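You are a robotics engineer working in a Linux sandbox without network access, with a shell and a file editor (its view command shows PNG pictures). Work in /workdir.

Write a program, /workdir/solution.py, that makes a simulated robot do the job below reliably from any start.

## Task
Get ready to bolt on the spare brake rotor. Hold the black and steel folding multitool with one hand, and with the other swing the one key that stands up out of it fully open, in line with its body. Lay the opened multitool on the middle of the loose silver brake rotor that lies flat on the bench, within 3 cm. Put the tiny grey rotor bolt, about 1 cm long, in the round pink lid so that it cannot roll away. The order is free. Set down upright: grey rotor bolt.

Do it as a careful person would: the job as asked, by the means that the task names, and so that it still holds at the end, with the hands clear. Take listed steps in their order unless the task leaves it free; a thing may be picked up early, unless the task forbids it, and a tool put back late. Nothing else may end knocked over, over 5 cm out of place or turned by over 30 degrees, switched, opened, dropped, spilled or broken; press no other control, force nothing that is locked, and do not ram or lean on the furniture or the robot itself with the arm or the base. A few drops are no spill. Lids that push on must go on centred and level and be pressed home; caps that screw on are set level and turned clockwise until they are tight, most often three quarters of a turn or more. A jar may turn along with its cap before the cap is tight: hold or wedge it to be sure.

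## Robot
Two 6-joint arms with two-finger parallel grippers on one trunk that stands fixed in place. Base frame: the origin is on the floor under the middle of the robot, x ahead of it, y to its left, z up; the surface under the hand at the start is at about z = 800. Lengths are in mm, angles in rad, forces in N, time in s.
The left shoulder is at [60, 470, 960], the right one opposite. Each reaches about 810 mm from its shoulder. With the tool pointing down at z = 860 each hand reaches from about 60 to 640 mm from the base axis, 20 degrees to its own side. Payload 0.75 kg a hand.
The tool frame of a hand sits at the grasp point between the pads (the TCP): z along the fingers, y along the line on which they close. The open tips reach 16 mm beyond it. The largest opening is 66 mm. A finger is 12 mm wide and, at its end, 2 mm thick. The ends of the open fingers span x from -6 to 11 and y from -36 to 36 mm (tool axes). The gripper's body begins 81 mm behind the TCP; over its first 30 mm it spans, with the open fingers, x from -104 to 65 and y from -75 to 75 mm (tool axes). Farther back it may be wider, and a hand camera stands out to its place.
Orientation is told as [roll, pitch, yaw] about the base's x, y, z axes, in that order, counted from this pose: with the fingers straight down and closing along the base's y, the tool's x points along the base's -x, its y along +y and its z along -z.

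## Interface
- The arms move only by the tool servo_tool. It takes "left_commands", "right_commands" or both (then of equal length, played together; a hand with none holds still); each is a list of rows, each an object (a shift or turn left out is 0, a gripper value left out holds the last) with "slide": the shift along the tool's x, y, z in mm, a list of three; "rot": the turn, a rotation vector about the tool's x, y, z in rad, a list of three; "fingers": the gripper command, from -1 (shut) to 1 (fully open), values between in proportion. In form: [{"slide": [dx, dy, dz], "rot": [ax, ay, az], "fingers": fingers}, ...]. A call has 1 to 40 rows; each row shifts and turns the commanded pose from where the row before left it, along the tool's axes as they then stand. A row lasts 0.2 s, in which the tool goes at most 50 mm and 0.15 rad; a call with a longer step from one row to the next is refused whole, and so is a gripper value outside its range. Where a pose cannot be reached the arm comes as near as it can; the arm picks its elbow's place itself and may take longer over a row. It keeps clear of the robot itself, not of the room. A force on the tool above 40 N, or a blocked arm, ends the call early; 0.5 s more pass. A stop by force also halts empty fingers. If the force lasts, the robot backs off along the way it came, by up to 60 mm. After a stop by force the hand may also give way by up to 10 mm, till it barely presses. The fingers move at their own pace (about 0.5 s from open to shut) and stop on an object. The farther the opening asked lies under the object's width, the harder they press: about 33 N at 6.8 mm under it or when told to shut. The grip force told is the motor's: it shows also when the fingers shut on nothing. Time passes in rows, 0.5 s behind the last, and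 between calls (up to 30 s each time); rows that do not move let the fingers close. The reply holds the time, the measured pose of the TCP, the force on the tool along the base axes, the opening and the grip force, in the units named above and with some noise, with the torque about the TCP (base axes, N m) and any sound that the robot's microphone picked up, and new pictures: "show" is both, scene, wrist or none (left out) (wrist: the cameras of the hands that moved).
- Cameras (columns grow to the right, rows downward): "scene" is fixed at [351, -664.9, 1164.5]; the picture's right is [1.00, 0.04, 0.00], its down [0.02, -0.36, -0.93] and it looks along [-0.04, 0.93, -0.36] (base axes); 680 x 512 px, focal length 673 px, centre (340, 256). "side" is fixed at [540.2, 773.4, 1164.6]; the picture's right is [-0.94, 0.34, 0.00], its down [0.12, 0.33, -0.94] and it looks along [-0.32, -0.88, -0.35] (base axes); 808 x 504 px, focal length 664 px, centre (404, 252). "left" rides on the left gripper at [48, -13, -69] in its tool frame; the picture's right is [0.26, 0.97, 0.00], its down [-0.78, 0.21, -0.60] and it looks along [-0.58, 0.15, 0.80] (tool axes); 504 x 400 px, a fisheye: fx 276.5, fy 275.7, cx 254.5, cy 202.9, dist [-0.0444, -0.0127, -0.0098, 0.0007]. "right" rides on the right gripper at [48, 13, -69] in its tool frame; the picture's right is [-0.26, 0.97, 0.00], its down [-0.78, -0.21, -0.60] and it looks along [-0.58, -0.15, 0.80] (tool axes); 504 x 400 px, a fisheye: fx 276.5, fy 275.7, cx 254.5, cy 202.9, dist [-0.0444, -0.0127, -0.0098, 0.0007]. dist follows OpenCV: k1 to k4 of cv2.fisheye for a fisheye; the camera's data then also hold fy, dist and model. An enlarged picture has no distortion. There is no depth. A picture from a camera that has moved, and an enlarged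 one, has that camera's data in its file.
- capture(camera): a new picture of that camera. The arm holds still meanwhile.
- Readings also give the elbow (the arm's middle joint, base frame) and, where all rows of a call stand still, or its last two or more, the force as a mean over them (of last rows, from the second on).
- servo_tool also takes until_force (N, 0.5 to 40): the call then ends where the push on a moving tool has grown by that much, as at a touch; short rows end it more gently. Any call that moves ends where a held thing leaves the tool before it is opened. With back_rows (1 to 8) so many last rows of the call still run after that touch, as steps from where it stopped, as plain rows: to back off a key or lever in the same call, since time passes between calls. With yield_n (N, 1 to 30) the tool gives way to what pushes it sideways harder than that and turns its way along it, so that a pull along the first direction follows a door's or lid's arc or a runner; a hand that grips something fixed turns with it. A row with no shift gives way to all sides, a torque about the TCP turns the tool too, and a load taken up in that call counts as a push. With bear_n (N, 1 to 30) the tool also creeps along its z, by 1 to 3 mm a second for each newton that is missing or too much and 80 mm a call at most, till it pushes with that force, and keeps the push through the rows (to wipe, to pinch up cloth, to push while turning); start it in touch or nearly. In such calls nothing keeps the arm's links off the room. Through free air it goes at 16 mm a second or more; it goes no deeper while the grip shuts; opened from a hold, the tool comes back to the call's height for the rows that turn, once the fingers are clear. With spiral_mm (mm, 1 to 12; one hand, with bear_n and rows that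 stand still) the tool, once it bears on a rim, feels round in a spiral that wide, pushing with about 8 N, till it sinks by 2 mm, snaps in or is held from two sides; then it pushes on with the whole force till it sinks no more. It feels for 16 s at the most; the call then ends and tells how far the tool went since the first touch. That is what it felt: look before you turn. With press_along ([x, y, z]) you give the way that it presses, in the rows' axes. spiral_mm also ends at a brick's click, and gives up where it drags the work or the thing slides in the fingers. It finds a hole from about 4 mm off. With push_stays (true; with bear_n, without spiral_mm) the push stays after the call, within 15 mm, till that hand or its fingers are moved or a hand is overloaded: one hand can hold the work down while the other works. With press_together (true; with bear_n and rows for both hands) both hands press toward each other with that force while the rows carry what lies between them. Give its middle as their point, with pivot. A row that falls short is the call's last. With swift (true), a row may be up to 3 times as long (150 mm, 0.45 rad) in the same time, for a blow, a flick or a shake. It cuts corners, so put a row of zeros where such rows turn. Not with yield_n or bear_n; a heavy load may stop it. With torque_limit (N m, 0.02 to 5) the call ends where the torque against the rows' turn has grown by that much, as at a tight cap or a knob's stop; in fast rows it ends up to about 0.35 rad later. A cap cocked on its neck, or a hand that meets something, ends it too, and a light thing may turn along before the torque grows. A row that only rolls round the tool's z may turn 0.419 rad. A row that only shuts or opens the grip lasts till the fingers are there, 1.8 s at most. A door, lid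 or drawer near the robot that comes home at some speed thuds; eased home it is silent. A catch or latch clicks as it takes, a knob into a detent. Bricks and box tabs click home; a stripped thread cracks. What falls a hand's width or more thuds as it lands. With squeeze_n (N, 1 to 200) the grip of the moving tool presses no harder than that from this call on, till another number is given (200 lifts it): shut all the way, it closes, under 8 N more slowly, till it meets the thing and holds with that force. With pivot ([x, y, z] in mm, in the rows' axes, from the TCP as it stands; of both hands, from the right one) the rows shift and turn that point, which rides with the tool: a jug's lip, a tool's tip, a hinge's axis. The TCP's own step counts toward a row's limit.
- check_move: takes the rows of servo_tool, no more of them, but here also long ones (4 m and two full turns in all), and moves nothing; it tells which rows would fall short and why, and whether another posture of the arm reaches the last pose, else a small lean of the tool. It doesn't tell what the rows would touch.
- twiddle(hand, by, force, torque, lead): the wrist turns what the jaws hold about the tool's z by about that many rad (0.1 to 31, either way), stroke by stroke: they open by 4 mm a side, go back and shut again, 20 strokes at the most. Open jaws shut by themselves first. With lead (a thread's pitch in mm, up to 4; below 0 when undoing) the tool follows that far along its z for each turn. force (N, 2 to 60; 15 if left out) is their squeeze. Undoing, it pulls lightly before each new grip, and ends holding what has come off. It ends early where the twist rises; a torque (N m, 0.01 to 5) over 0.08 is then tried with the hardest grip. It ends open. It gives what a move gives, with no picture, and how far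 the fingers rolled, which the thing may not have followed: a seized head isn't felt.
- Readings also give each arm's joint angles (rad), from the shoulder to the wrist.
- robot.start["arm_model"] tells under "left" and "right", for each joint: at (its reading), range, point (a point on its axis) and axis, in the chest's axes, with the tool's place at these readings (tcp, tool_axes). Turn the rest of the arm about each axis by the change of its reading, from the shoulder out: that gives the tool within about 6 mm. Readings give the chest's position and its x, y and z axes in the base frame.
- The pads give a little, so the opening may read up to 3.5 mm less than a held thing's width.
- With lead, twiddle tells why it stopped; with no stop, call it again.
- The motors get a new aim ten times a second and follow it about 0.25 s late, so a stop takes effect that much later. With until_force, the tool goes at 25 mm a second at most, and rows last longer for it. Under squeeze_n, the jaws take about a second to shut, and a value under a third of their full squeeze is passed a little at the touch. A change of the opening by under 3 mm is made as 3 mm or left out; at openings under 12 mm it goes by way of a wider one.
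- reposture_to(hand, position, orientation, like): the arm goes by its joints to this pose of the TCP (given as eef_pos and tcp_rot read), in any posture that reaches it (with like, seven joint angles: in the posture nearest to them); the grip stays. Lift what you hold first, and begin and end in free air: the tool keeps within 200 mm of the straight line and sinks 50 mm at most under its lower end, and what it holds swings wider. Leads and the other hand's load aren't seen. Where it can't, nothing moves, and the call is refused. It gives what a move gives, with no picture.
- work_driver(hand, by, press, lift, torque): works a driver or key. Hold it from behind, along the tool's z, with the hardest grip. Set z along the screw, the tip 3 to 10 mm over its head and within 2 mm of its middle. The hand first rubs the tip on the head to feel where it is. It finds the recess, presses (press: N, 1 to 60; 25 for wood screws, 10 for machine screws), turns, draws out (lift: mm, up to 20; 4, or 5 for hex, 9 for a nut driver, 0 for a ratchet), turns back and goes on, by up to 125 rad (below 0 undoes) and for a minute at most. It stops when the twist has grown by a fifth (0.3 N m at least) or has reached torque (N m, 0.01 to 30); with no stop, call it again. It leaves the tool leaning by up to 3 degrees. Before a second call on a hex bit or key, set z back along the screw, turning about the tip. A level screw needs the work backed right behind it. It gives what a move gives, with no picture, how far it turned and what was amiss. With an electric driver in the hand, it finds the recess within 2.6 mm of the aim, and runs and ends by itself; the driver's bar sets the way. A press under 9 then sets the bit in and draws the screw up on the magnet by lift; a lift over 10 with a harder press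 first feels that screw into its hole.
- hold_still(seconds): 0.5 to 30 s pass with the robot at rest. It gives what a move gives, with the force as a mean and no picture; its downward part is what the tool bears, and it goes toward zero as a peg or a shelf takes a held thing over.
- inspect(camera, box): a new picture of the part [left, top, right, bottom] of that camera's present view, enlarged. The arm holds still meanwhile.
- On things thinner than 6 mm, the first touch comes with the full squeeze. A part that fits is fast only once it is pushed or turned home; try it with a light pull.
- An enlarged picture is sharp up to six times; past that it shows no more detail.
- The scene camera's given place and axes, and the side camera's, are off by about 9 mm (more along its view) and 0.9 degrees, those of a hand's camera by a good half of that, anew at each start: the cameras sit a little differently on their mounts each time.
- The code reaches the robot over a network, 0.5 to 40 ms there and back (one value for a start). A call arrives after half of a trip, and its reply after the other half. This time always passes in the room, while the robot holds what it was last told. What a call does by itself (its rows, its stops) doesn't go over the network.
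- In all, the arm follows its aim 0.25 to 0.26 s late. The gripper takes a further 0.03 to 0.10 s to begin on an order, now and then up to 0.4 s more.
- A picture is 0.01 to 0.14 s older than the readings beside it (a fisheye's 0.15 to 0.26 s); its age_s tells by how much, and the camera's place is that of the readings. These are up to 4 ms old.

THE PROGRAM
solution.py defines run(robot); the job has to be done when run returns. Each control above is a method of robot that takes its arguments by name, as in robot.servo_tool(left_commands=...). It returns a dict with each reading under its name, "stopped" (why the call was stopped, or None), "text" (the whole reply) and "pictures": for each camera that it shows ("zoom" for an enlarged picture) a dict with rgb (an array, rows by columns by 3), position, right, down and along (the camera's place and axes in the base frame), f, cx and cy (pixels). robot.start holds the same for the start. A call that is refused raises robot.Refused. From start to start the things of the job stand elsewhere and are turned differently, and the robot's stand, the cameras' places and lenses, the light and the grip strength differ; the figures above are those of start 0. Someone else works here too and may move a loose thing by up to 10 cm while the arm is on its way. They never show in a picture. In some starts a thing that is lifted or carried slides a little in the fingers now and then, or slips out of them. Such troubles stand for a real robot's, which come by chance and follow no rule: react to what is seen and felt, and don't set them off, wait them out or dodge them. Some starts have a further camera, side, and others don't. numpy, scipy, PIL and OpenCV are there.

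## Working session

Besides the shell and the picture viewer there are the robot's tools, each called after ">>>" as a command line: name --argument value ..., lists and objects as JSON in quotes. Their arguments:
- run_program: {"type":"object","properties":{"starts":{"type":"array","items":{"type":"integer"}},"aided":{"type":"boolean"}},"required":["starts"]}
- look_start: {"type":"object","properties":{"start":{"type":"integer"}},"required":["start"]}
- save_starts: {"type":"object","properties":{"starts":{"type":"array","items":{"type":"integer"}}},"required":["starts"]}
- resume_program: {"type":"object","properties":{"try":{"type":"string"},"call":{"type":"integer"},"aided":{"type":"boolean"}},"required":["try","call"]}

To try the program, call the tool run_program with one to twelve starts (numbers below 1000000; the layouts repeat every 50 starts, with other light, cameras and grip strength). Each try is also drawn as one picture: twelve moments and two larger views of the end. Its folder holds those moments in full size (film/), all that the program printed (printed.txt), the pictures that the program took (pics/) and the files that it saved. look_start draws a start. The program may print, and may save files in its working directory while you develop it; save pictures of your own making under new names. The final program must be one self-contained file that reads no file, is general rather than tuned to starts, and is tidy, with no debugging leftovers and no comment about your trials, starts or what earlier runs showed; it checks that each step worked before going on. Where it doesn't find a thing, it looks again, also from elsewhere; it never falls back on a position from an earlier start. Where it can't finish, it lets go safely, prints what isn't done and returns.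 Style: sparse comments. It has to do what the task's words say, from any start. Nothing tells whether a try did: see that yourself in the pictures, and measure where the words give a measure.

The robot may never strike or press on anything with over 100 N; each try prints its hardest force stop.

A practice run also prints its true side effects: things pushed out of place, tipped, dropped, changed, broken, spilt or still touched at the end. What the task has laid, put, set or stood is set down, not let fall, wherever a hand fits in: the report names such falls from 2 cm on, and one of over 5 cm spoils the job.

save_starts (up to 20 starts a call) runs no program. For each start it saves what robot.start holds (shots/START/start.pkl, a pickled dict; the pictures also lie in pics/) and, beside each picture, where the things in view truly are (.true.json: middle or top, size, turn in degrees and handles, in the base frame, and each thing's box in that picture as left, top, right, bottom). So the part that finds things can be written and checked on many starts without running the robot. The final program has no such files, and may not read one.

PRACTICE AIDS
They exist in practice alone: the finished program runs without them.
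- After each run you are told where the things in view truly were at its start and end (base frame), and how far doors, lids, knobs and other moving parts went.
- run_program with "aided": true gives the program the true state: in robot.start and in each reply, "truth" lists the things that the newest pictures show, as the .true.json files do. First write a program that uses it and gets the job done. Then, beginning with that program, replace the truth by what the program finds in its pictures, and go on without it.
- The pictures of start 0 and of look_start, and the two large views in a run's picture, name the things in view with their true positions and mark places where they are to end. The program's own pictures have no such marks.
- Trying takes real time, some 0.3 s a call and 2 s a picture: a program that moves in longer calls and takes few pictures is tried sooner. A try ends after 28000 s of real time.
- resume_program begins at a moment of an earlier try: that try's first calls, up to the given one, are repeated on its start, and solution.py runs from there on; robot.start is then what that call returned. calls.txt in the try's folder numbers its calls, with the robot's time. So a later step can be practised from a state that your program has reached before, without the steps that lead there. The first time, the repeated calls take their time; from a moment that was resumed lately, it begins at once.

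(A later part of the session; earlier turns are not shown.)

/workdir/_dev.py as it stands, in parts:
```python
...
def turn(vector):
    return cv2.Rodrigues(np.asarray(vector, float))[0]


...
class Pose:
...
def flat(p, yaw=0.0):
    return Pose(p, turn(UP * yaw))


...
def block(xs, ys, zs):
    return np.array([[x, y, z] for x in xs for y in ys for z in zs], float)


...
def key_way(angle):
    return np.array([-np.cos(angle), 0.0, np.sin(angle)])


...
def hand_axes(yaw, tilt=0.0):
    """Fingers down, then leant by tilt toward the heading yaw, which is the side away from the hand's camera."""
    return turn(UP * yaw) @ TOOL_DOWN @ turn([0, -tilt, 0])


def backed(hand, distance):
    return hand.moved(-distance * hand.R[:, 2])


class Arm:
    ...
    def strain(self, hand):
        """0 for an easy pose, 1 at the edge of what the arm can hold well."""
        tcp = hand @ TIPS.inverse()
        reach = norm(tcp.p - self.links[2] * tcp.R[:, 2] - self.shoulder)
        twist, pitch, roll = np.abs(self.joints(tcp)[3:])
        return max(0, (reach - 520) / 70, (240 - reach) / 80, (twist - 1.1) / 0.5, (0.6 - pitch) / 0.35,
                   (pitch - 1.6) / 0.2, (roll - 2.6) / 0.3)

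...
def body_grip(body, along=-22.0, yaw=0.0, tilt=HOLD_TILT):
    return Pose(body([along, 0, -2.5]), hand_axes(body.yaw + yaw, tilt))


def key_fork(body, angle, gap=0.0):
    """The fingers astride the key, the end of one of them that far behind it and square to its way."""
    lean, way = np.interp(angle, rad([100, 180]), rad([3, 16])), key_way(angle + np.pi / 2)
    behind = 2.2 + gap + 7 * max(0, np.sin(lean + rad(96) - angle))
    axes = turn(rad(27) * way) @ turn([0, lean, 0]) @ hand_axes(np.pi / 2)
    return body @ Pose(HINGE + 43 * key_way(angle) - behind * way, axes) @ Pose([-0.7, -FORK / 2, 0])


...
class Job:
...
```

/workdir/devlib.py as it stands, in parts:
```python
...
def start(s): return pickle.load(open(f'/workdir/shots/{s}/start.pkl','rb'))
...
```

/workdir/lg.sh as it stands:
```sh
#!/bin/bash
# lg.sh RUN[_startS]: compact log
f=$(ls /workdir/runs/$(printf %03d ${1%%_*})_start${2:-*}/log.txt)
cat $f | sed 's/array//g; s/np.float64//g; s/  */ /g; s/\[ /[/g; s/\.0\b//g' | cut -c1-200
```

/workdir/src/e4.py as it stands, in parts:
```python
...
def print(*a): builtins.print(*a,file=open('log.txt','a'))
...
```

```bash
cd /workdir && ./lg.sh 22 | awk '/^STROKE #125/,/^RECOVER/' | grep -v search | cut -c1-150; ./lg.sh 22 | awk '/^STROKE #334/,/^STROKE #372/' | grep -v -e search -e ' key v' | cut -c1-150; python3 vlib.py 22 51 52 68 69 70 73
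```

```text
STROKE #125 t178 1.22
 #126 r t180 n7 at [448.4 -7.2 897.4] err [0.1 -1.5 1.2] F [-11 -18 -2] w 17.9
 fit v51 multitool 0.74 by [-1.2 -0.7 2.9] to [464.1 14.6 805.9] yaw -91 tilt 0.7 [0.56, 0.56, 0.55, 0.54, 0.75, 0.74, 0.74, 0.74]
 SPOT right multitool (([463.6, 14.4, 807. ]), -90, 0) true [456, 17, 807] yaw -91 tilt 0 key 70 err [-0.3 -0.1 -1.4 -1.3 1.5] 0.9 lag [-1 5 -13 6 -13
 #129 r t182 n8 at [463.2 -3.1 865.6] err [0.6 0.8 1.2] F [6 9 3] w 17.9
 fit v52 multitool 0.72 by [1. -0.2 -0.3] to [463.3 14.2 806.7] yaw -90 tilt 0.8 [0.54, 0.54, 0.54, 0.52, 0.73, 0.73, 0.73, 0.72]
 SPOT right multitool (([463.2, 14.1, 807. ]), -90, 0) true [456, 17, 807] yaw -91 tilt 0 key 70 err [-0.3 -0.1 -1.4 -1.3 1.5] 1.1 lag [-2 5 -9 6 -10 
 #131 r t185 n8 at [470.7 1.6 851.2] err [-1.1 4.1 -7.1] F [-5 -4 7] w 17.9
 #132 r t186 n3 at [471.5 2.1 850.6] err [-1.6 4.5 -6.2] F [-15 -17 4] w 17.9
 #133 r t188 n3 at [470.6 0.2 844.7] err [2. 2.7 -1.4] F [-16 -18 1] w 17.9
 #134 r t189 n3 at [471.1 -0.2 844.3] err [1.8 2.2 -0.9] F [-18 -18 2] w 17.9
 #135 r t190 n3 at [471.7 -0.6 844.6] err [1.2 1.7 -0.9] F [-13 -12 2] w 17.9
 #136 r t191 n2 at [472.8 -0.1 844.4] err [0.3 2. -0.2] F [5 11 8] w 17.9
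 #137 r t192 n2 at [474.6 -5.8 839. ] err [1.8 -4. 4.9] F [5 10 3] w 18.1
 #138 r t193 n3 at [473.7 -5.5 839.4] err [2.4 -3.5 4.3] F [-5 -5 2] w 17.9
 #139 r t194 n3 at [473.4 -4.7 840. ] err [2.3 -2.7 3.6] F [-16 -18 0] w 17.9
 #140 r t195 n3 at [473.8 -3.8 839.9] err [1.9 -1.9 4. ] F [0 4 2] w 17.9
 #141 r t196 n3 at [472.8 -2.5 839.8] err [2.6 -0.4 3.7] F [2 7 2] w 17.9
 #142 r t197 n3 at [475. -5.6 838.6] err [1.6 -3.9 5.5] F [-15 -22 -4] w 18.6
 #143 r t199 n3 at [473.5 -2.9 838.8] err [2.5 -0.9 4.9] F [-4 -6 -3] w 17.9
TROUBLE the right hand does not get to its place
RECOVER #143 t199
STROKE #334 t456 1.24
 #335 r t458 n7 at [459.2 4. 897.3] err [0.6 -0.3 1.6] F [5 6 1] w 18.1
 fit v116 multitool 0.71 by [0.9 -0.1 -0.2] to [473.9 26.7 806.8] yaw -87 tilt 0.6 [0.52, 0.52, 0.52, 0.52, 0.71, 0.72, 0.71, 0.71]
 SPOT right multitool (([473.9, 26.6, 807. ]), -87, 0) true [466, 29, 807] yaw -88 tilt 0 key 71.3 err [-0.2 0. -1.4 -1.3 1.3] 0.8 lag [-4 8 -11 26 -1
 #338 r t460 n7 at [476.5 7.3 868.5] err [-2.2 -0.8 -0.2] F [8 11 1] w 18.1
 fit v117 multitool 0.68 by [1. 0.7 -0.3] to [473.6 26. 806.7] yaw -87 tilt 0.5 [0.49, 0.49, 0.49, 0.49, 0.68, 0.67, 0.68, 0.68]
 SPOT right multitool (([473.6, 25.9, 807. ]), -87, 0) true [466, 29, 807] yaw -88 tilt 0 key 71.3 err [-0.2 0. -1.4 -1.3 1.3] 1 lag [-2 8 -10 26 -10 
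 #340 r t463 n8 at [484.4 13.3 853. ] err [-4.1 3.7 -7.2] F [5 6 5] w 18.1
 #341 r t464 n3 at [482.9 12.5 847.3] err [-0.2 3.2 -2.7] F [9 16 5] w 18.1
 #342 r t466 n3 at [482.1 10.7 844.2] err [2.1 1.6 -0.4] F [0 2 1] w 18.1
 #343 r t467 n3 at [482.2 10.6 843.8] err [2.3 1.5 -0. ] F [1 5 2] w 18.1
 #344 r t468 n3 at [482.7 10.2 844. ] err [1.9 1. -0.1] F [-12 -14 -1] w 18.1
 #345 r t469 n3 at [483.1 10.3 844. ] err [1.4 1. 0.1] F [0 4 4] w 18.1
 #346 r t471 n4 at [483.8 7.6 843.4] err [1.6 1. 1.8] F [0 3 0] w 18.1
 #347 r t472 n3 at [483.7 7.2 843.3] err [1.8 0.6 1.8] F [11 17 3] w 18.1
 #348 r t473 n3 at [484. 5.4 843.7] err [1.7 -1.2 1.4] F [-16 -18 -4] w 18.4
 #349 r t474 n3 at [484.3 6.9 845.6] err [0.3 0.2 -0. ] F [-5 -5 -2] w 18.1
 #350 r t476 n5 at [482.8 4.5 848.4] err [0.8 5.5 -0.3] F [10 18 2] w 19.2
 STEP v118 aim 79 seen 71 (0.80) share 0.74 behind [4.4 -1.6 4.4] force [2.2 -0.8 2.2] body [475.8 27.4 806.9] -87 1.2 true [469, 31, 807] yaw -88 til
 #352 r t478 n5 at [485.2 -1.8 850.7] err [0.6 5.3 -2. ] F [9 21 4] w 19.5
 STEP v119 aim 87 seen 78 (0.73) share 0.76 behind [5.3 -2.3 2.4] force [4.8 -2. 3.4] body [476.3 27.3 806.6] -87 1.3 true [469, 30, 807] yaw -87 tilt
 #354 r t479 n5 at [485.6 -10.1 850.4] err [1. 4.2 -2.2] F [6 18 2] w 19.5
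 STEP v120 aim 95 seen 88 (0.85) share 0.7 behind [4.4 -0.3 1.5] force [7. -2.1 4.1] body [475.7 26.4 807.2] -87 1 true [469, 30, 808] yaw -87 tilt 1 
 #356 r t481 n5 at [483.2 -16. 849.2] err [3.7 4.8 -1.8] F [3 21 4] w 19.5
 STEP v121 aim 103 seen 95 (0.84) share 0.72 behind [5.4 0.5 3.4] force [9.7 -1.8 5.8] body [475.6 26.3 807.1] -87 0.9 true [469, 29, 808] yaw -87 til
 #358 r t483 n5 at [500.9 -48. 840.2] err [-12.6 -20.7 9.9] F [1 -2 -1] w 18.1
 STEP v122 aim 111 seen 114 (0.94) share 0.83 behind [-21.6 -3.8 -14.1] force [0. -3.7 -1.2] body [474. 26.6 806.6] -87 2.2 true [468, 29, 808] yaw -8
 #360 r t484 n3 at [503. -50.4 841.3] err [-2.7 -2.1 -0.2] F [-11 -11 -1] w 18.1
 #361 r t486 n9 at [489.9 -23.4 850.1] err [-5.5 -0.7 -0.8] F [3 4 0] w 18.1
 #362 r t488 n3 at [488.6 -22.7 849.7] err [-4.1 -0.2 -0.9] F [9 12 2] w 18.1
 #363 r t489 n3 at [485.2 -23.4 846.2] err [0.3 -1.6 0.7] F [-8 -9 -2] w 18.1
 #364 l t490 n3 at [471. 45.2 804. ] err [-0. -0. 0.2] F [-7 3 2] w 38.6
 #365 r t492 n6 at [466.2 -29.4 889. ] err [-0.3 -1.3 1.1] F [10 15 2] w 18.1
 #366 r t494 n8 at [406.1 -11.4 892.8] err [-2. 0.3 -2. ] F [-1 -2 0] w 65.9
 #367 r t495 n4 at [410.6 -15.6 881.2] err [3. -4.3 5.9] F [2 2 -3] w 65.9
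 #368 r t496 n3 at [408. -10. 887.5] err [0.2 1.5 -0.2] F [4 10 -1] w 65.9
 fit v124 multitool 0.77 by [-4.9 2.9 1.2] to [473.9 27.5 808.2] yaw -88 tilt 0.3 [0.64, 0.64, 0.65, 0.64, 0.77, 0.77, 0.77, 0.77]
 SPOT right multitool (([474.3, 27.6, 807. ]), -88, 0) true [468, 29, 808] yaw -88 tilt 0 key 113.4 err [-0.2 0.1 -1.4 -1.4 1.3] 0.2 lag [-17 19 -14 3
 #372 l t499 n5 at [471. 45.4 804.1] err [0.1 -0.1 -0.2] F [2 -3 10] w 38.6
STROKE #372 t499 1.97
```

View /workdir/v/a.png

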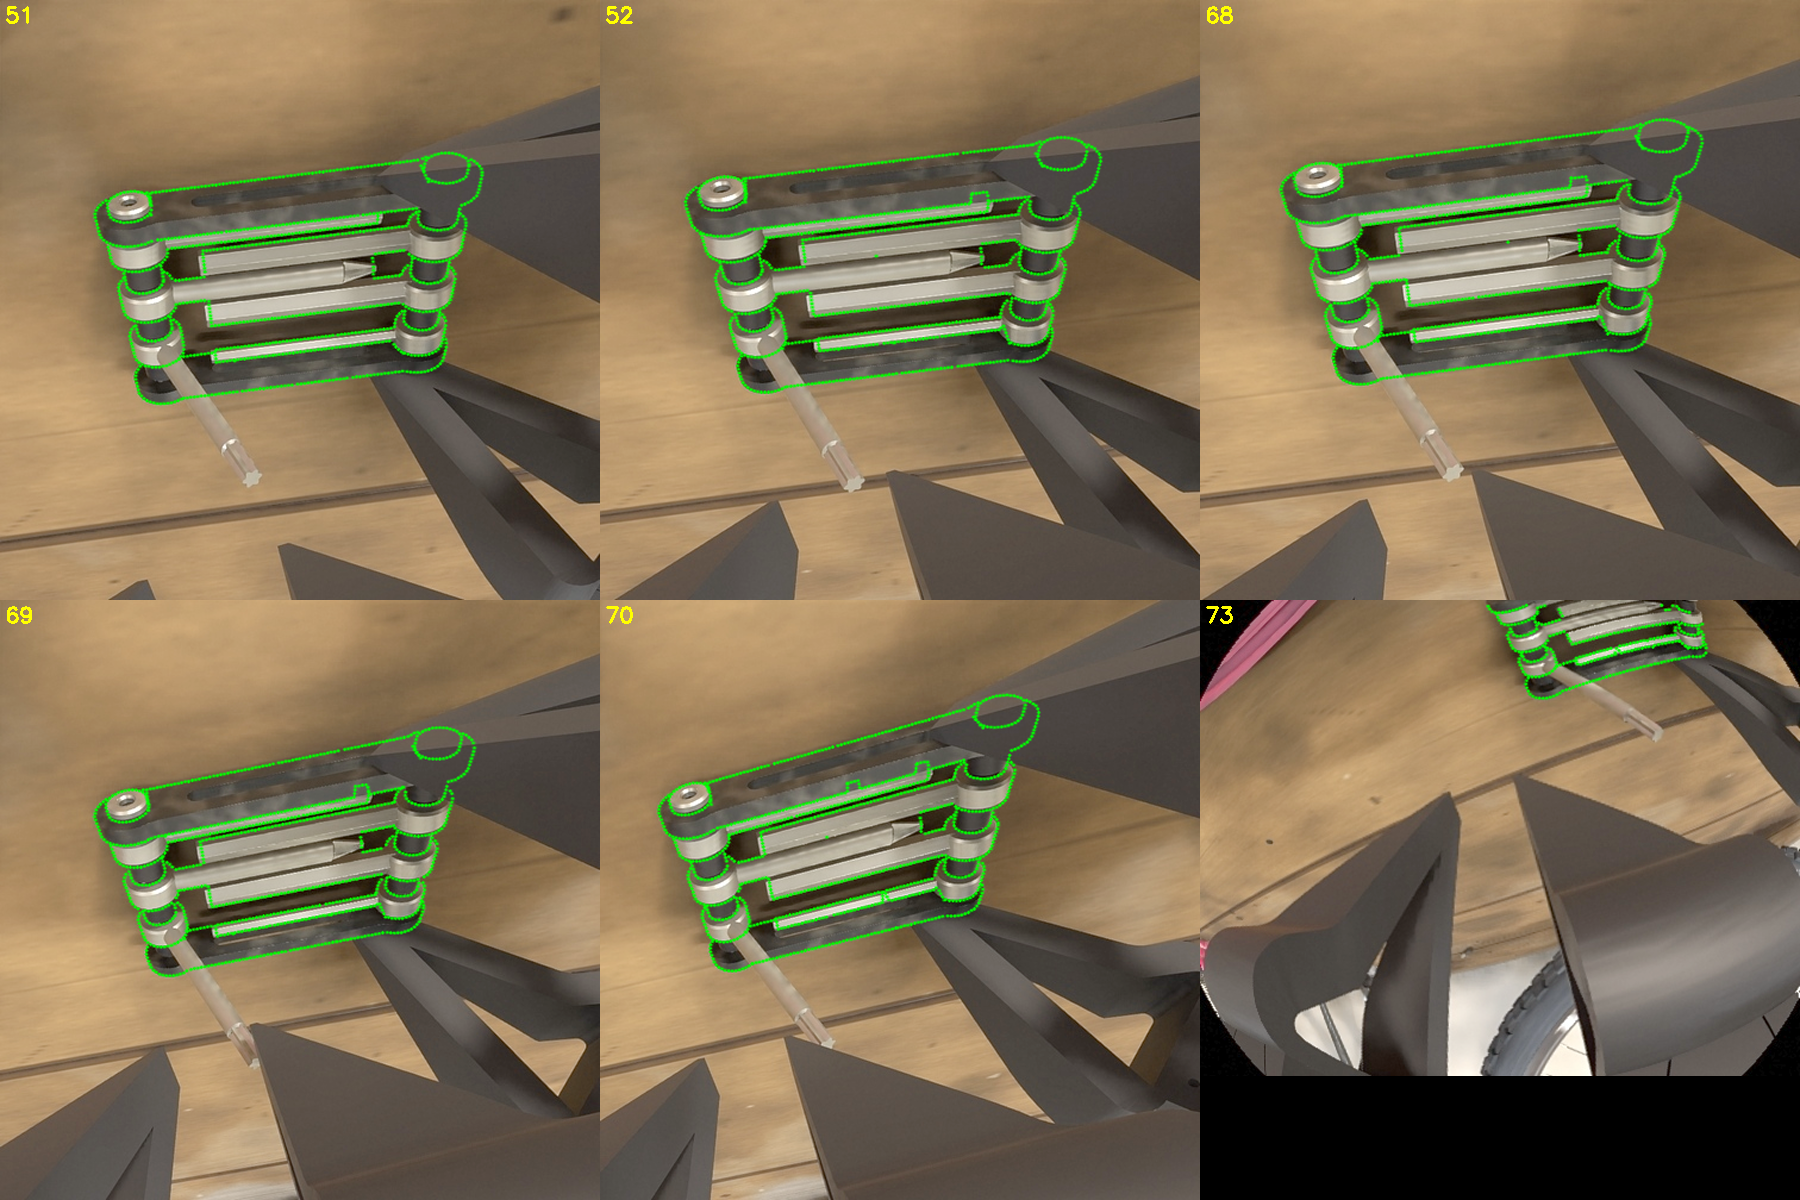

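```bash
cd /workdir && ls runs/022_start13/film; grep TEXT runs/022_start13/log.txt | sort | uniq -c | sort -rn | head; python3 - <<'E'
import cv2,glob,numpy as np
fs=sorted(glob.glob('runs/022_start13/film/*'))
ims=[cv2.imread(f) for f in fs]
print([i.shape for i in ims])
a=[cv2.resize(ims[k][0:400,180:620],None,fx=1.6,fy=1.6,interpolation=cv2.INTER_CUBIC) for k in (8,10)]
cv2.imwrite('v/b.png',(255*(np.hstack(a)/255.)**0.7).astype('u1'))
E
```

```text
00_0s.png
01_25s.png
02_60s.png
03_82s.png
04_110s.png
05_142s.png
06_201s.png
07_255s.png
08_317s.png
09_392s.png
10_540s.png
11_611s.png
[(400, 640, 3), (400, 640, 3), (400, 640, 3), (400, 640, 3), (400, 640, 3), (400, 640, 3), (400, 640, 3), (400, 640, 3), (400, 640, 3), (400, 640, 3), (400, 640, 3), (400, 640, 3)]
```

View /workdir/v/b.png

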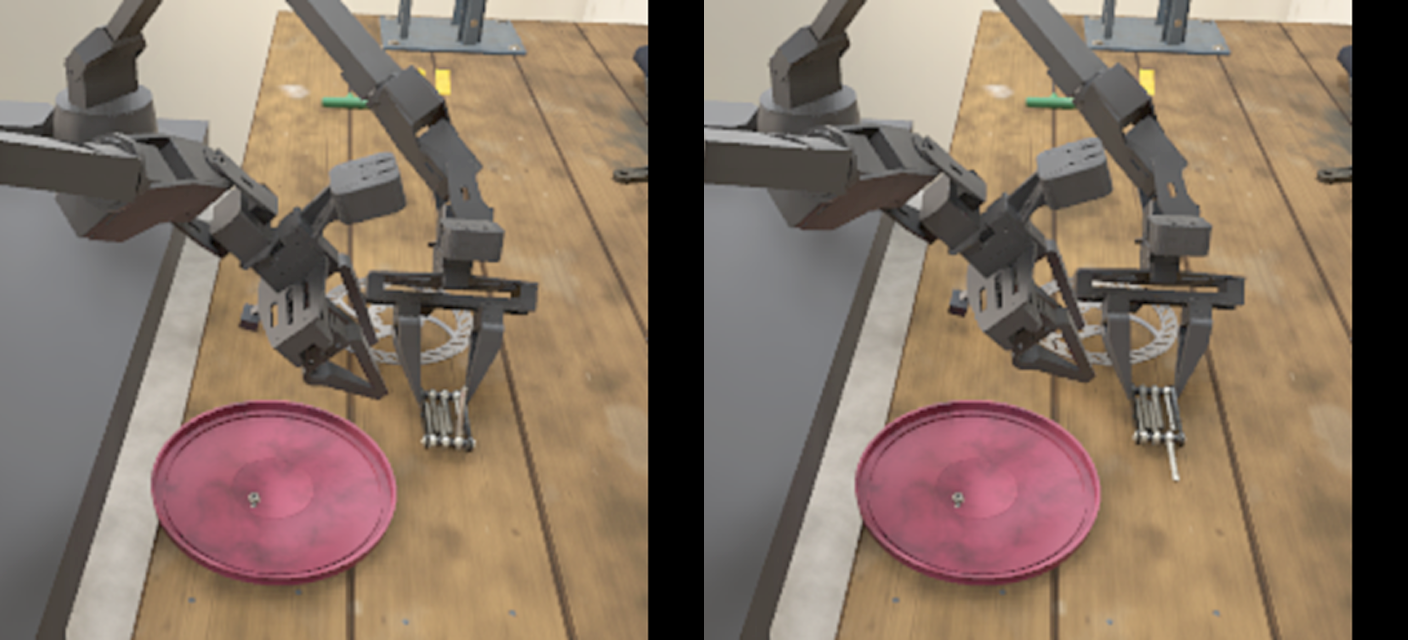

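```bash
cd /workdir && cat > t11.py <<'E'
from vlib import *
from scipy.spatial import cKDTree
class R: pass
r=R(); r.start=start(13)
J=M.Job(r)
rad=np.radians
def box(x,y,z,s=6):
    return M.block(*[np.linspace(a,b,int(abs(b-a)/s)+2) for a,b in (x,y,z)])
def cloud(w):
    P=[box((-28,28),(-75,75),(-115,-88)),box((25,64),(-25,25),(-105,-78)),box((-117,-50),(-25,25),(-165,-118)),box((-50,35),(-35,35),(-200,-110))]
    for d in np.arange(0,90,4):
        e=min(d,62)
        for s in (-1,1): P.append(box((-4.85-.364*e,4.85+.171*e),(s*(w/2+.102*e),s*(w/2+1.7+.514*e)),(-d,-d)))
    return np.vstack(P)
def fork(body,angle,gamma,lean,r,d,gap=0,F=18):
    way=M.key_way(angle+np.pi/2)
    axes=M.turn(gamma*way)@M.turn([0,lean,0])@M.hand_axes(np.pi/2)
    return body@M.Pose(M.HINGE+r*M.key_way(angle)-(2.2+gap)*way,axes)@M.Pose([-0.7,-F/2-0.1*d,d])
if __name__=='__main__':
  for p in ([460,17,807],[440,-60,807],[420,80,807]):
    body=M.flat(p,rad(-90))
    L=cKDTree(M.body_grip(body)(cloud(38)))
    for g in (30,40,50):
        s=''
        for a,gap in ((70,10),(70,2),(90,0),(110,0),(125,0),(140,0)):
            h=fork(body,rad(a),rad(g),rad(np.clip(a-84,0,42)),38,12,gap)
            c=h(cloud(18)); f=h(M.block((-4.85,4.85),(-11,11),(0,)))
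            s+=f"| {a}: hh {L.query(c)[0].min():.0f} low {h(M.HOUSING)[:,2].min()-800:.0f} tip {f[:,2].min()-800:.0f} st {J.right.strain(h):.1f} "
        print(p,g,s)
    h=M.key_fork(body,rad(70),4); print('old',L.query(h(cloud(18)))[0].min())
    h=M.backed(M.Pose(body(M.HINGE),M.hand_axes(rad(5),.55)),110); print('see',L.query(h(cloud(66)))[0].min())
E
python3 t11.py
```

```text
[460, 17, 807] 30 | 70: hh 1 low 71 tip 26 st 0.6 | 70: hh 1 low 73 tip 29 st 0.6 | 90: hh 7 low 72 tip 31 st 0.2 | 110: hh 44 low 52 tip 23 st 0.8 | 125: hh 65 low 22 tip 16 st 2.4 | 140: hh 71 low 15 tip 9 st 2.5 
[460, 17, 807] 40 | 70: hh 2 low 57 tip 26 st 0.3 | 70: hh 8 low 60 tip 29 st 0.2 | 90: hh 19 low 58 tip 31 st 0.0 | 110: hh 45 low 41 tip 24 st 0.8 | 125: hh 66 low 14 tip 17 st 3.0 | 140: hh 71 low 8 tip 10 st 2.7 
[460, 17, 807] 50 | 70: hh 2 low 43 tip 27 st 0.0 | 70: hh 7 low 46 tip 30 st 0.0 | 90: hh 27 low 43 tip 33 st 0.1 | 110: hh 50 low 27 tip 25 st 1.2 | 125: hh 66 low 5 tip 18 st 2.5 | 140: hh 72 low -1 tip 10 st 2.2 
old 1.1556438999993968
see 36.45347432936238
[440, -60, 807] 30 | 70: hh 1 low 71 tip 26 st 0.0 | 70: hh 1 low 73 tip 29 st 0.0 | 90: hh 7 low 72 tip 31 st 0.0 | 110: hh 44 low 52 tip 23 st 1.3 | 125: hh 65 low 22 tip 16 st 2.8 | 140: hh 71 low 15 tip 9 st 2.8 
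[440, -60, 807] 40 | 70: hh 2 low 57 tip 26 st 0.0 | 70: hh 8 low 60 tip 29 st 0.0 | 90: hh 19 low 58 tip 31 st 0.1 | 110: hh 45 low 41 tip 24 st 1.5 | 125: hh 66 low 14 tip 17 st 3.8 | 140: hh 71 low 8 tip 10 st 3.7 
[440, -60, 807] 50 | 70: hh 2 low 43 tip 27 st 0.2 | 70: hh 7 low 46 tip 30 st 0.2 | 90: hh 27 low 43 tip 33 st 0.6 | 110: hh 50 low 27 tip 25 st 2.0 | 125: hh 66 low 5 tip 18 st 3.2 | 140: hh 72 low -1 tip 10 st 2.9 
old 1.1556438999993968
see 36.45347432936238
[420, 80, 807] 30 | 70: hh 1 low 71 tip 26 st 1.1 | 70: hh 1 low 73 tip 29 st 1.0 | 90: hh 7 low 72 tip 31 st 0.6 | 110: hh 44 low 52 tip 23 st 0.5 | 125: hh 65 low 22 tip 16 st 1.5 | 140: hh 71 low 15 tip 9 st 1.5 
[420, 80, 807] 40 | 70: hh 2 low 57 tip 26 st 0.8 | 70: hh 8 low 60 tip 29 st 0.7 | 90: hh 19 low 58 tip 31 st 0.4 | 110: hh 45 low 41 tip 24 st 0.4 | 125: hh 66 low 14 tip 17 st 1.8 | 140: hh 71 low 8 tip 10 st 1.8 
[420, 80, 807] 50 | 70: hh 2 low 43 tip 27 st 0.6 | 70: hh 7 low 46 tip 30 st 0.5 | 90: hh 27 low 43 tip 33 st 0.2 | 110: hh 50 low 27 tip 25 st 0.7 | 125: hh 66 low 5 tip 18 st 1.9 | 140: hh 72 low -1 tip 10 st 1.7 
old 1.1556438999993968
see 36.45347432936238
```

```bash
cd /workdir && cat > t12.py <<'E'
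from t11 import *
def face(body,angle,gamma,lean,d,gap=0,F=18):
    axes=M.turn([0,lean,0])@M.hand_axes(np.pi/2,gamma)
    return body@M.Pose(M.HINGE+49*M.key_way(angle),axes)@M.Pose([0.1*d,-F/2-0.1*d+2.2+gap,d])
for p in ([460,17,807],[440,-60,807],[420,80,807]):
    body=M.flat(p,rad(-90))
    L=cKDTree(M.body_grip(body)(cloud(38)))
    print(p)
    for F in (26,):
      for g in (0,10,20,30):
       for l0 in (10,20,28):
        s=''
        for a,gap,b in ((70,8,40),(70,8,0),(70,0,0),(100,0,0),(115,0,0),(128,0,0)):
            h=M.backed(face(body,rad(a),rad(g),rad(np.clip(a-82,l0,46)),22,gap,F),b)
            c=h(cloud(F)); f=h(M.block((-4.85,4.85),(-F/2-2,F/2+2),(0,)))
            s+=f"| {a}: hh {L.query(c)[0].min():.0f} " if a==70 else f"| {a}: low {h(M.HOUSING)[:,2].min()-800:.0f} tip {f[:,2].min()-800:.0f} "
            s+=f"st {J.right.strain(h):.1f} "
        print(F,g,l0,s)
E
python3 t12.py
```

```text
[460, 17, 807]
26 0 10 | 70: hh 3 st 1.2 | 70: hh 2 st 1.2 | 70: hh 3 st 1.1 | 100: low 88 tip 26 st 0.6 | 115: low 56 tip 18 st 0.0 | 128: low 26 tip 10 st 0.0 
26 0 20 | 70: hh 6 st 0.8 | 70: hh 4 st 0.8 | 70: hh 10 st 0.8 | 100: low 84 tip 25 st 0.5 | 115: low 56 tip 18 st 0.0 | 128: low 26 tip 10 st 0.0 
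26 0 28 | 70: hh 21 st 0.5 | 70: hh 13 st 0.6 | 70: hh 21 st 0.5 | 100: low 70 tip 23 st 0.3 | 115: low 56 tip 18 st 0.0 | 128: low 26 tip 10 st 0.0 
26 10 10 | 70: hh 1 st 0.8 | 70: hh 1 st 0.9 | 70: hh 2 st 0.8 | 100: low 83 tip 25 st 0.2 | 115: low 52 tip 17 st 0.0 | 128: low 22 tip 10 st 0.2 
26 10 20 | 70: hh 3 st 0.4 | 70: hh 3 st 0.5 | 70: hh 9 st 0.4 | 100: low 79 tip 24 st 0.2 | 115: low 52 tip 17 st 0.0 | 128: low 22 tip 10 st 0.2 
26 10 28 | 70: hh 18 st 0.1 | 70: hh 13 st 0.2 | 70: hh 21 st 0.2 | 100: low 65 tip 22 st 0.0 | 115: low 52 tip 17 st 0.0 | 128: low 22 tip 10 st 0.2 
26 20 10 | 70: hh 1 st 0.5 | 70: hh 1 st 0.6 | 70: hh 3 st 0.5 | 100: low 75 tip 25 st 0.0 | 115: low 45 tip 17 st 0.7 | 128: low 17 tip 9 st 0.9 
26 20 20 | 70: hh 1 st 0.0 | 70: hh 3 st 0.2 | 70: hh 9 st 0.1 | 100: low 72 tip 24 st 0.0 | 115: low 45 tip 17 st 0.7 | 128: low 17 tip 9 st 0.9 
26 20 28 | 70: hh 17 st 0.2 | 70: hh 13 st 0.2 | 70: hh 21 st 0.3 | 100: low 58 tip 22 st 0.4 | 115: low 45 tip 17 st 0.7 | 128: low 17 tip 9 st 0.9 
26 30 10 | 70: hh 1 st 0.1 | 70: hh 2 st 0.3 | 70: hh 3 st 0.2 | 100: low 62 tip 25 st 0.2 | 115: low 38 tip 17 st 1.3 | 128: low 11 tip 10 st 2.8 
26 30 20 | 70: hh 3 st 0.0 | 70: hh 3 st 0.1 | 70: hh 10 st 0.2 | 100: low 61 tip 24 st 0.3 | 115: low 38 tip 17 st 1.3 | 128: low 11 tip 10 st 2.8 
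26 30 28 | 70: hh 18 st 0.6 | 70: hh 13 st 0.6 | 70: hh 21 st 0.7 | 100: low 50 tip 22 st 0.9 | 115: low 38 tip 17 st 1.3 | 128: low 11 tip 10 st 2.8 
[440, -60, 807]
26 0 10 | 70: hh 3 st 0.3 | 70: hh 2 st 0.2 | 70: hh 3 st 0.1 | 100: low 88 tip 26 st 0.0 | 115: low 56 tip 18 st 0.0 | 128: low 26 tip 10 st 0.1 
26 0 20 | 70: hh 6 st 0.0 | 70: hh 4 st 0.0 | 70: hh 10 st 0.0 | 100: low 84 tip 25 st 0.0 | 115: low 56 tip 18 st 0.0 | 128: low 26 tip 10 st 0.1 
26 0 28 | 70: hh 21 st 0.0 | 70: hh 13 st 0.0 | 70: hh 21 st 0.0 | 100: low 70 tip 23 st 0.0 | 115: low 56 tip 18 st 0.0 | 128: low 26 tip 10 st 0.1 
26 10 10 | 70: hh 1 st 0.0 | 70: hh 1 st 0.0 | 70: hh 2 st 0.0 | 100: low 83 tip 25 st 0.0 | 115: low 52 tip 17 st 0.2 | 128: low 22 tip 10 st 0.6 
26 10 20 | 70: hh 3 st 0.0 | 70: hh 3 st 0.0 | 70: hh 9 st 0.0 | 100: low 79 tip 24 st 0.0 | 115: low 52 tip 17 st 0.2 | 128: low 22 tip 10 st 0.6 
26 10 28 | 70: hh 18 st 0.0 | 70: hh 13 st 0.0 | 70: hh 21 st 0.1 | 100: low 65 tip 22 st 0.1 | 115: low 52 tip 17 st 0.2 | 128: low 22 tip 10 st 0.6 
26 20 10 | 70: hh 1 st 0.0 | 70: hh 1 st 0.0 | 70: hh 3 st 0.0 | 100: low 75 tip 25 st 0.3 | 115: low 45 tip 17 st 0.9 | 128: low 17 tip 9 st 1.4 
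26 20 20 | 70: hh 1 st 0.1 | 70: hh 3 st 0.2 | 70: hh 9 st 0.3 | 100: low 72 tip 24 st 0.4 | 115: low 45 tip 17 st 0.9 | 128: low 17 tip 9 st 1.4 
26 20 28 | 70: hh 17 st 0.6 | 70: hh 13 st 0.7 | 70: hh 21 st 0.7 | 100: low 58 tip 22 st 0.8 | 115: low 45 tip 17 st 0.9 | 128: low 17 tip 9 st 1.4 
26 30 10 | 70: hh 1 st 0.0 | 70: hh 2 st 0.0 | 70: hh 3 st 0.0 | 100: low 62 tip 25 st 0.7 | 115: low 38 tip 17 st 1.6 | 128: low 11 tip 10 st 2.9 
26 30 20 | 70: hh 3 st 0.5 | 70: hh 3 st 0.6 | 70: hh 10 st 0.7 | 100: low 61 tip 24 st 0.8 | 115: low 38 tip 17 st 1.6 | 128: low 11 tip 10 st 2.9 
26 30 28 | 70: hh 18 st 1.1 | 70: hh 13 st 1.2 | 70: hh 21 st 1.2 | 100: low 50 tip 22 st 1.3 | 115: low 38 tip 17 st 1.6 | 128: low 11 tip 10 st 2.9 
[420, 80, 807]
26 0 10 | 70: hh 3 st 1.5 | 70: hh 2 st 1.5 | 70: hh 3 st 1.4 | 100: low 88 tip 26 st 0.8 | 115: low 56 tip 18 st 0.2 | 128: low 26 tip 10 st 0.0 
26 0 20 | 70: hh 6 st 1.1 | 70: hh 4 st 1.1 | 70: hh 10 st 1.0 | 100: low 84 tip 25 st 0.8 | 115: low 56 tip 18 st 0.2 | 128: low 26 tip 10 st 0.0 
26 0 28 | 70: hh 21 st 0.7 | 70: hh 13 st 0.8 | 70: hh 21 st 0.8 | 100: low 70 tip 23 st 0.5 | 115: low 56 tip 18 st 0.2 | 128: low 26 tip 10 st 0.0 
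26 10 10 | 70: hh 1 st 1.2 | 70: hh 1 st 1.2 | 70: hh 2 st 1.1 | 100: low 83 tip 25 st 0.5 | 115: low 52 tip 17 st 0.1 | 128: low 22 tip 10 st 0.5 
26 10 20 | 70: hh 3 st 0.7 | 70: hh 3 st 0.8 | 70: hh 9 st 0.7 | 100: low 79 tip 24 st 0.5 | 115: low 52 tip 17 st 0.1 | 128: low 22 tip 10 st 0.5 
26 10 28 | 70: hh 18 st 0.3 | 70: hh 13 st 0.5 | 70: hh 21 st 0.5 | 100: low 65 tip 22 st 0.2 | 115: low 52 tip 17 st 0.1 | 128: low 22 tip 10 st 0.5 
26 20 10 | 70: hh 1 st 0.9 | 70: hh 1 st 1.0 | 70: hh 3 st 0.9 | 100: low 75 tip 25 st 0.3 | 115: low 45 tip 17 st 0.7 | 128: low 17 tip 9 st 1.2 
26 20 20 | 70: hh 1 st 0.4 | 70: hh 3 st 0.6 | 70: hh 9 st 0.5 | 100: low 72 tip 24 st 0.2 | 115: low 45 tip 17 st 0.7 | 128: low 17 tip 9 st 1.2 
26 20 28 | 70: hh 17 st 0.1 | 70: hh 13 st 0.3 | 70: hh 21 st 0.2 | 100: low 58 tip 22 st 0.2 | 115: low 45 tip 17 st 0.7 | 128: low 17 tip 9 st 1.2 
26 30 10 | 70: hh 1 st 0.6 | 70: hh 2 st 0.8 | 70: hh 3 st 0.7 | 100: low 62 tip 25 st 0.1 | 115: low 38 tip 17 st 1.0 | 128: low 11 tip 10 st 3.7 
26 30 20 | 70: hh 3 st 0.2 | 70: hh 3 st 0.4 | 70: hh 10 st 0.3 | 100: low 61 tip 24 st 0.0 | 115: low 38 tip 17 st 1.0 | 128: low 11 tip 10 st 3.7 
26 30 28 | 70: hh 18 st 0.3 | 70: hh 13 st 0.3 | 70: hh 21 st 0.3 | 100: low 50 tip 22 st 0.5 | 115: low 38 tip 17 st 1.0 | 128: low 11 tip 10 st 3.7 
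```

```bash
cd /workdir && cat > t12.py <<'E'
from t11 import *
def cross(body,angle,gamma,lean,gap=0,F=26,r=41,d=12):
    axes=M.turn([0,lean,0])@M.hand_axes(np.pi/2,gamma)
    off=angle-lean-rad(84)
    back=2.2+gap+max(-(50-r)*np.sin(off),9*np.sin(off))
    return body@M.Pose(M.HINGE+r*M.key_way(angle),axes)@M.Pose([0,-F/2-0.1*d+back,d])
if __name__=='__main__':
 for p in ([460,17,807],[440,-60,807],[420,80,807],[520,-50,807],[380,0,807]):
    body=M.flat(p,rad(-90))
    L=cKDTree(M.body_grip(body)(cloud(38)))
    print(p)
    for F in (26,40):
      for g in (35,42,50):
       for l0 in (8,15):
        s=''
        for a,gap,b in ((70,7,50),(70,7,0),(70,0,0),(100,0,0),(125,0,0)):
            h=M.backed(cross(body,rad(a),rad(g),rad(l0),gap,F),b)
            c=h(cloud(F)); f=h(M.block((-4.85,4.85),(-F/2-2,F/2+2),(0,)))
            s+=f"| {a}: hh {L.query(c)[0].min():.0f} " if a==70 else f"| {a}: low {h(M.HOUSING)[:,2].min()-800:.0f} tip {f[:,2].min()-800:.0f} "
            s+=f"st {J.right.strain(h):.1f} "
        if p[0]==460 or F==40: print(F,g,l0,s)
E
python3 t12.py
```

```text
[460, 17, 807]
26 35 8 | 70: hh 15 st 0.0 | 70: hh 2 st 0.2 | 70: hh 3 st 0.1 | 100: low 65 tip 31 st 0.0 | 125: low 58 tip 25 st 0.0 
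26 35 15 | 70: hh 16 st 0.0 | 70: hh 2 st 0.0 | 70: hh 5 st 0.0 | 100: low 60 tip 28 st 0.1 | 125: low 54 tip 22 st 0.2 
26 42 8 | 70: hh 25 st 0.0 | 70: hh 7 st 0.1 | 70: hh 11 st 0.0 | 100: low 55 tip 32 st 0.0 | 125: low 48 tip 25 st 0.0 
26 42 15 | 70: hh 30 st 0.0 | 70: hh 9 st 0.0 | 70: hh 14 st 0.0 | 100: low 50 tip 29 st 0.1 | 125: low 44 tip 23 st 0.2 
26 50 8 | 70: hh 37 st 0.0 | 70: hh 10 st 0.0 | 70: hh 17 st 0.0 | 100: low 43 tip 32 st 0.1 | 125: low 36 tip 26 st 0.2 
26 50 15 | 70: hh 40 st 0.1 | 70: hh 14 st 0.2 | 70: hh 21 st 0.2 | 100: low 38 tip 29 st 0.4 | 125: low 32 tip 24 st 0.5 
40 35 8 | 70: hh 15 st 0.0 | 70: hh 3 st 0.1 | 70: hh 7 st 0.1 | 100: low 64 tip 29 st 0.0 | 125: low 57 tip 23 st 0.0 
40 35 15 | 70: hh 17 st 0.0 | 70: hh 5 st 0.0 | 70: hh 11 st 0.0 | 100: low 58 tip 25 st 0.1 | 125: low 52 tip 19 st 0.3 
40 42 8 | 70: hh 25 st 0.0 | 70: hh 11 st 0.0 | 70: hh 16 st 0.0 | 100: low 54 tip 30 st 0.0 | 125: low 47 tip 24 st 0.0 
40 42 15 | 70: hh 30 st 0.0 | 70: hh 14 st 0.0 | 70: hh 19 st 0.0 | 100: low 48 tip 25 st 0.1 | 125: low 42 tip 19 st 0.2 
40 50 8 | 70: hh 37 st 0.0 | 70: hh 17 st 0.0 | 70: hh 20 st 0.1 | 100: low 42 tip 31 st 0.2 | 125: low 35 tip 24 st 0.3 
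40 50 15 | 70: hh 40 st 0.2 | 70: hh 21 st 0.2 | 70: hh 26 st 0.3 | 100: low 36 tip 26 st 0.4 | 125: low 30 tip 20 st 0.5 
[440, -60, 807]
40 35 8 | 70: hh 15 st 0.0 | 70: hh 3 st 0.0 | 70: hh 7 st 0.0 | 100: low 64 tip 29 st 0.2 | 125: low 57 tip 23 st 0.3 
40 35 15 | 70: hh 17 st 0.2 | 70: hh 5 st 0.4 | 70: hh 11 st 0.5 | 100: low 58 tip 25 st 0.6 | 125: low 52 tip 19 st 0.7 
40 42 8 | 70: hh 25 st 0.0 | 70: hh 11 st 0.0 | 70: hh 16 st 0.0 | 100: low 54 tip 30 st 0.1 | 125: low 47 tip 24 st 0.2 
40 42 15 | 70: hh 30 st 0.2 | 70: hh 14 st 0.3 | 70: hh 19 st 0.4 | 100: low 48 tip 25 st 0.5 | 125: low 42 tip 19 st 0.6 
40 50 8 | 70: hh 37 st 0.3 | 70: hh 17 st 0.5 | 70: hh 20 st 0.5 | 100: low 42 tip 31 st 0.7 | 125: low 35 tip 24 st 0.8 
40 50 15 | 70: hh 40 st 0.6 | 70: hh 21 st 0.8 | 70: hh 26 st 0.8 | 100: low 36 tip 26 st 1.0 | 125: low 30 tip 20 st 1.2 
[420, 80, 807]
40 35 8 | 70: hh 15 st 0.5 | 70: hh 3 st 0.6 | 70: hh 7 st 0.5 | 100: low 64 tip 29 st 0.3 | 125: low 57 tip 23 st 0.1 
40 35 15 | 70: hh 17 st 0.1 | 70: hh 5 st 0.4 | 70: hh 11 st 0.3 | 100: low 58 tip 25 st 0.0 | 125: low 52 tip 19 st 0.0 
40 42 8 | 70: hh 25 st 0.3 | 70: hh 11 st 0.5 | 70: hh 16 st 0.4 | 100: low 54 tip 30 st 0.1 | 125: low 47 tip 24 st 0.0 
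40 42 15 | 70: hh 30 st 0.0 | 70: hh 14 st 0.3 | 70: hh 19 st 0.2 | 100: low 48 tip 25 st 0.0 | 125: low 42 tip 19 st 0.0 
40 50 8 | 70: hh 37 st 0.2 | 70: hh 17 st 0.4 | 70: hh 20 st 0.3 | 100: low 42 tip 31 st 0.0 | 125: low 35 tip 24 st 0.0 
40 50 15 | 70: hh 40 st 0.0 | 70: hh 21 st 0.2 | 70: hh 26 st 0.1 | 100: low 36 tip 26 st 0.1 | 125: low 30 tip 20 st 0.2 
[520, -50, 807]
40 35 8 | 70: hh 15 st 0.0 | 70: hh 3 st 0.0 | 70: hh 7 st 0.0 | 100: low 64 tip 29 st 0.0 | 125: low 57 tip 23 st 0.1 
40 35 15 | 70: hh 17 st 0.2 | 70: hh 5 st 0.2 | 70: hh 11 st 0.3 | 100: low 58 tip 25 st 0.5 | 125: low 52 tip 19 st 0.6 
40 42 8 | 70: hh 25 st 0.0 | 70: hh 11 st 0.0 | 70: hh 16 st 0.0 | 100: low 54 tip 30 st 0.2 | 125: low 47 tip 24 st 0.3 
40 42 15 | 70: hh 30 st 0.3 | 70: hh 14 st 0.4 | 70: hh 19 st 0.4 | 100: low 48 tip 25 st 0.6 | 125: low 42 tip 19 st 0.7 
40 50 8 | 70: hh 37 st 0.2 | 70: hh 17 st 0.2 | 70: hh 20 st 0.2 | 100: low 42 tip 31 st 0.4 | 125: low 35 tip 24 st 0.5 
40 50 15 | 70: hh 40 st 0.4 | 70: hh 21 st 0.4 | 70: hh 26 st 0.5 | 100: low 36 tip 26 st 0.7 | 125: low 30 tip 20 st 0.9 
[380, 0, 807]
40 35 8 | 70: hh 15 st 0.0 | 70: hh 3 st 0.0 | 70: hh 7 st 0.0 | 100: low 64 tip 29 st 0.0 | 125: low 57 tip 23 st 0.0 
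40 35 15 | 70: hh 17 st 0.0 | 70: hh 5 st 0.0 | 70: hh 11 st 0.1 | 100: low 58 tip 25 st 0.2 | 125: low 52 tip 19 st 0.3 
40 42 8 | 70: hh 25 st 0.0 | 70: hh 11 st 0.0 | 70: hh 16 st 0.0 | 100: low 54 tip 30 st 0.0 | 125: low 47 tip 24 st 0.0 
40 42 15 | 70: hh 30 st 0.0 | 70: hh 14 st 0.0 | 70: hh 19 st 0.0 | 100: low 48 tip 25 st 0.1 | 125: low 42 tip 19 st 0.3 
40 50 8 | 70: hh 37 st 0.1 | 70: hh 17 st 0.2 | 70: hh 20 st 0.2 | 100: low 42 tip 31 st 0.3 | 125: low 35 tip 24 st 0.4 
40 50 15 | 70: hh 40 st 0.3 | 70: hh 21 st 0.4 | 70: hh 26 st 0.5 | 100: low 36 tip 26 st 0.6 | 125: low 30 tip 20 st 0.7 
```

```bash
cd /workdir && ./lg.sh 22 | awk '/^MULTITOOL_STEP #440/,/^BOLT_STEP/' | cut -c1-170; python3 vlib.py 22 145 153 154 156 157 158
```

```text
MULTITOOL_STEP #440 t571
FIND #440 t571 left multitool
 #441 l t574 n9 at [426.2 286.8 891.7] err [-1. -2. -1.4] F [3 0 0] w 54.6
 #442 l t577 n14 at [359.9 238.8 969.7] err [-2.4 -0.9 -2.1] F [-2 0 -4] w 65.6
 search v153 multitool r35 0.1s [0.57, 0, 0, 0]
 search v153 multitool r35 0.1s [0.56, 0.04, 0, 0]
 search v153 multitool r35 0.1s [0.59, 0.03, 0, 0]
 fit v154 multitool 0.56 by [5.4 -0.2 -3.2] to [433.4 183.3 809.8] yaw 92 tilt 0.1 [0.56, 0.27, 0.56, 0.56, 0.56, 0.57, 0.57, 0.57]
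 SPOT left multitool (([433.5, 183.2, 809. ]), 92, 0) true [427, 190, 809] yaw -87 tilt 0 key 180 err [0.3 0.3 -2.2 -2.9 -0.1] -1.2 lag [-1 4 -12 12 -13 4]
 #445 l t580 n10 at [350.3 223.6 892.1] err [-2. -0.1 -1. ] F [-1 1 1] w 65.6
 #446 l t582 n4 at [349.4 225.4 888.4] err [1.3 1.6 0.2] F [-1 7 -3] w 65.6
 search v155 multitool r30 0.1s [0.61, 0, 0, 0]
 search v155 multitool r30 0.1s [0.54, 0, 0, 0]
 search v155 multitool r30 0.1s [0.58, 0.04, 0, 0]
 fit v156 multitool 0.77 by [6.4 -2.2 -1.2] to [432.1 182.3 807.8] yaw -88 tilt 0.6 [0.65, 0.65, 0.66, 0.66, 0.77, 0.77, 0.77, 0.77]
 SPOT left multitool (([432.2, 182.2, 809. ]), -88, 0) true [427, 190, 809] yaw -87 tilt 0 key 180 err [0.3 0.2 -2.2 -2.8 -0.1] -0.7 lag [-2 3 -17 12 -13 1]
 key v157 178 clarity 0.78 body yaw -88 true [427, 190, 809] yaw -87 tilt 0 key 180
 search v158 brake rotor r35 0.0s [0.59, 0, 0, 0]
 search v158 brake rotor r35 0.0s [0.62, 0, 0, 0]
 search v158 brake rotor r35 0.0s [0.44, 0, 0, 0]
 fit v158 brake rotor 0.73 by [-3.9 1.8 2.8] to [432.3 177.3 798.8] yaw 0 tilt 0.4 []
 SPOT left brake rotor (([431.4, 177.5, 800. ]), 0, 0) true [426, 185, 801] yaw -38 tilt 0 err [0.3 0.2 -2.2 -2.9 -0.1] 0.3 lag [-2 3 -17 12 -13 1]
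 -> multitool_step True
BOLT_STEP #450 t582
```

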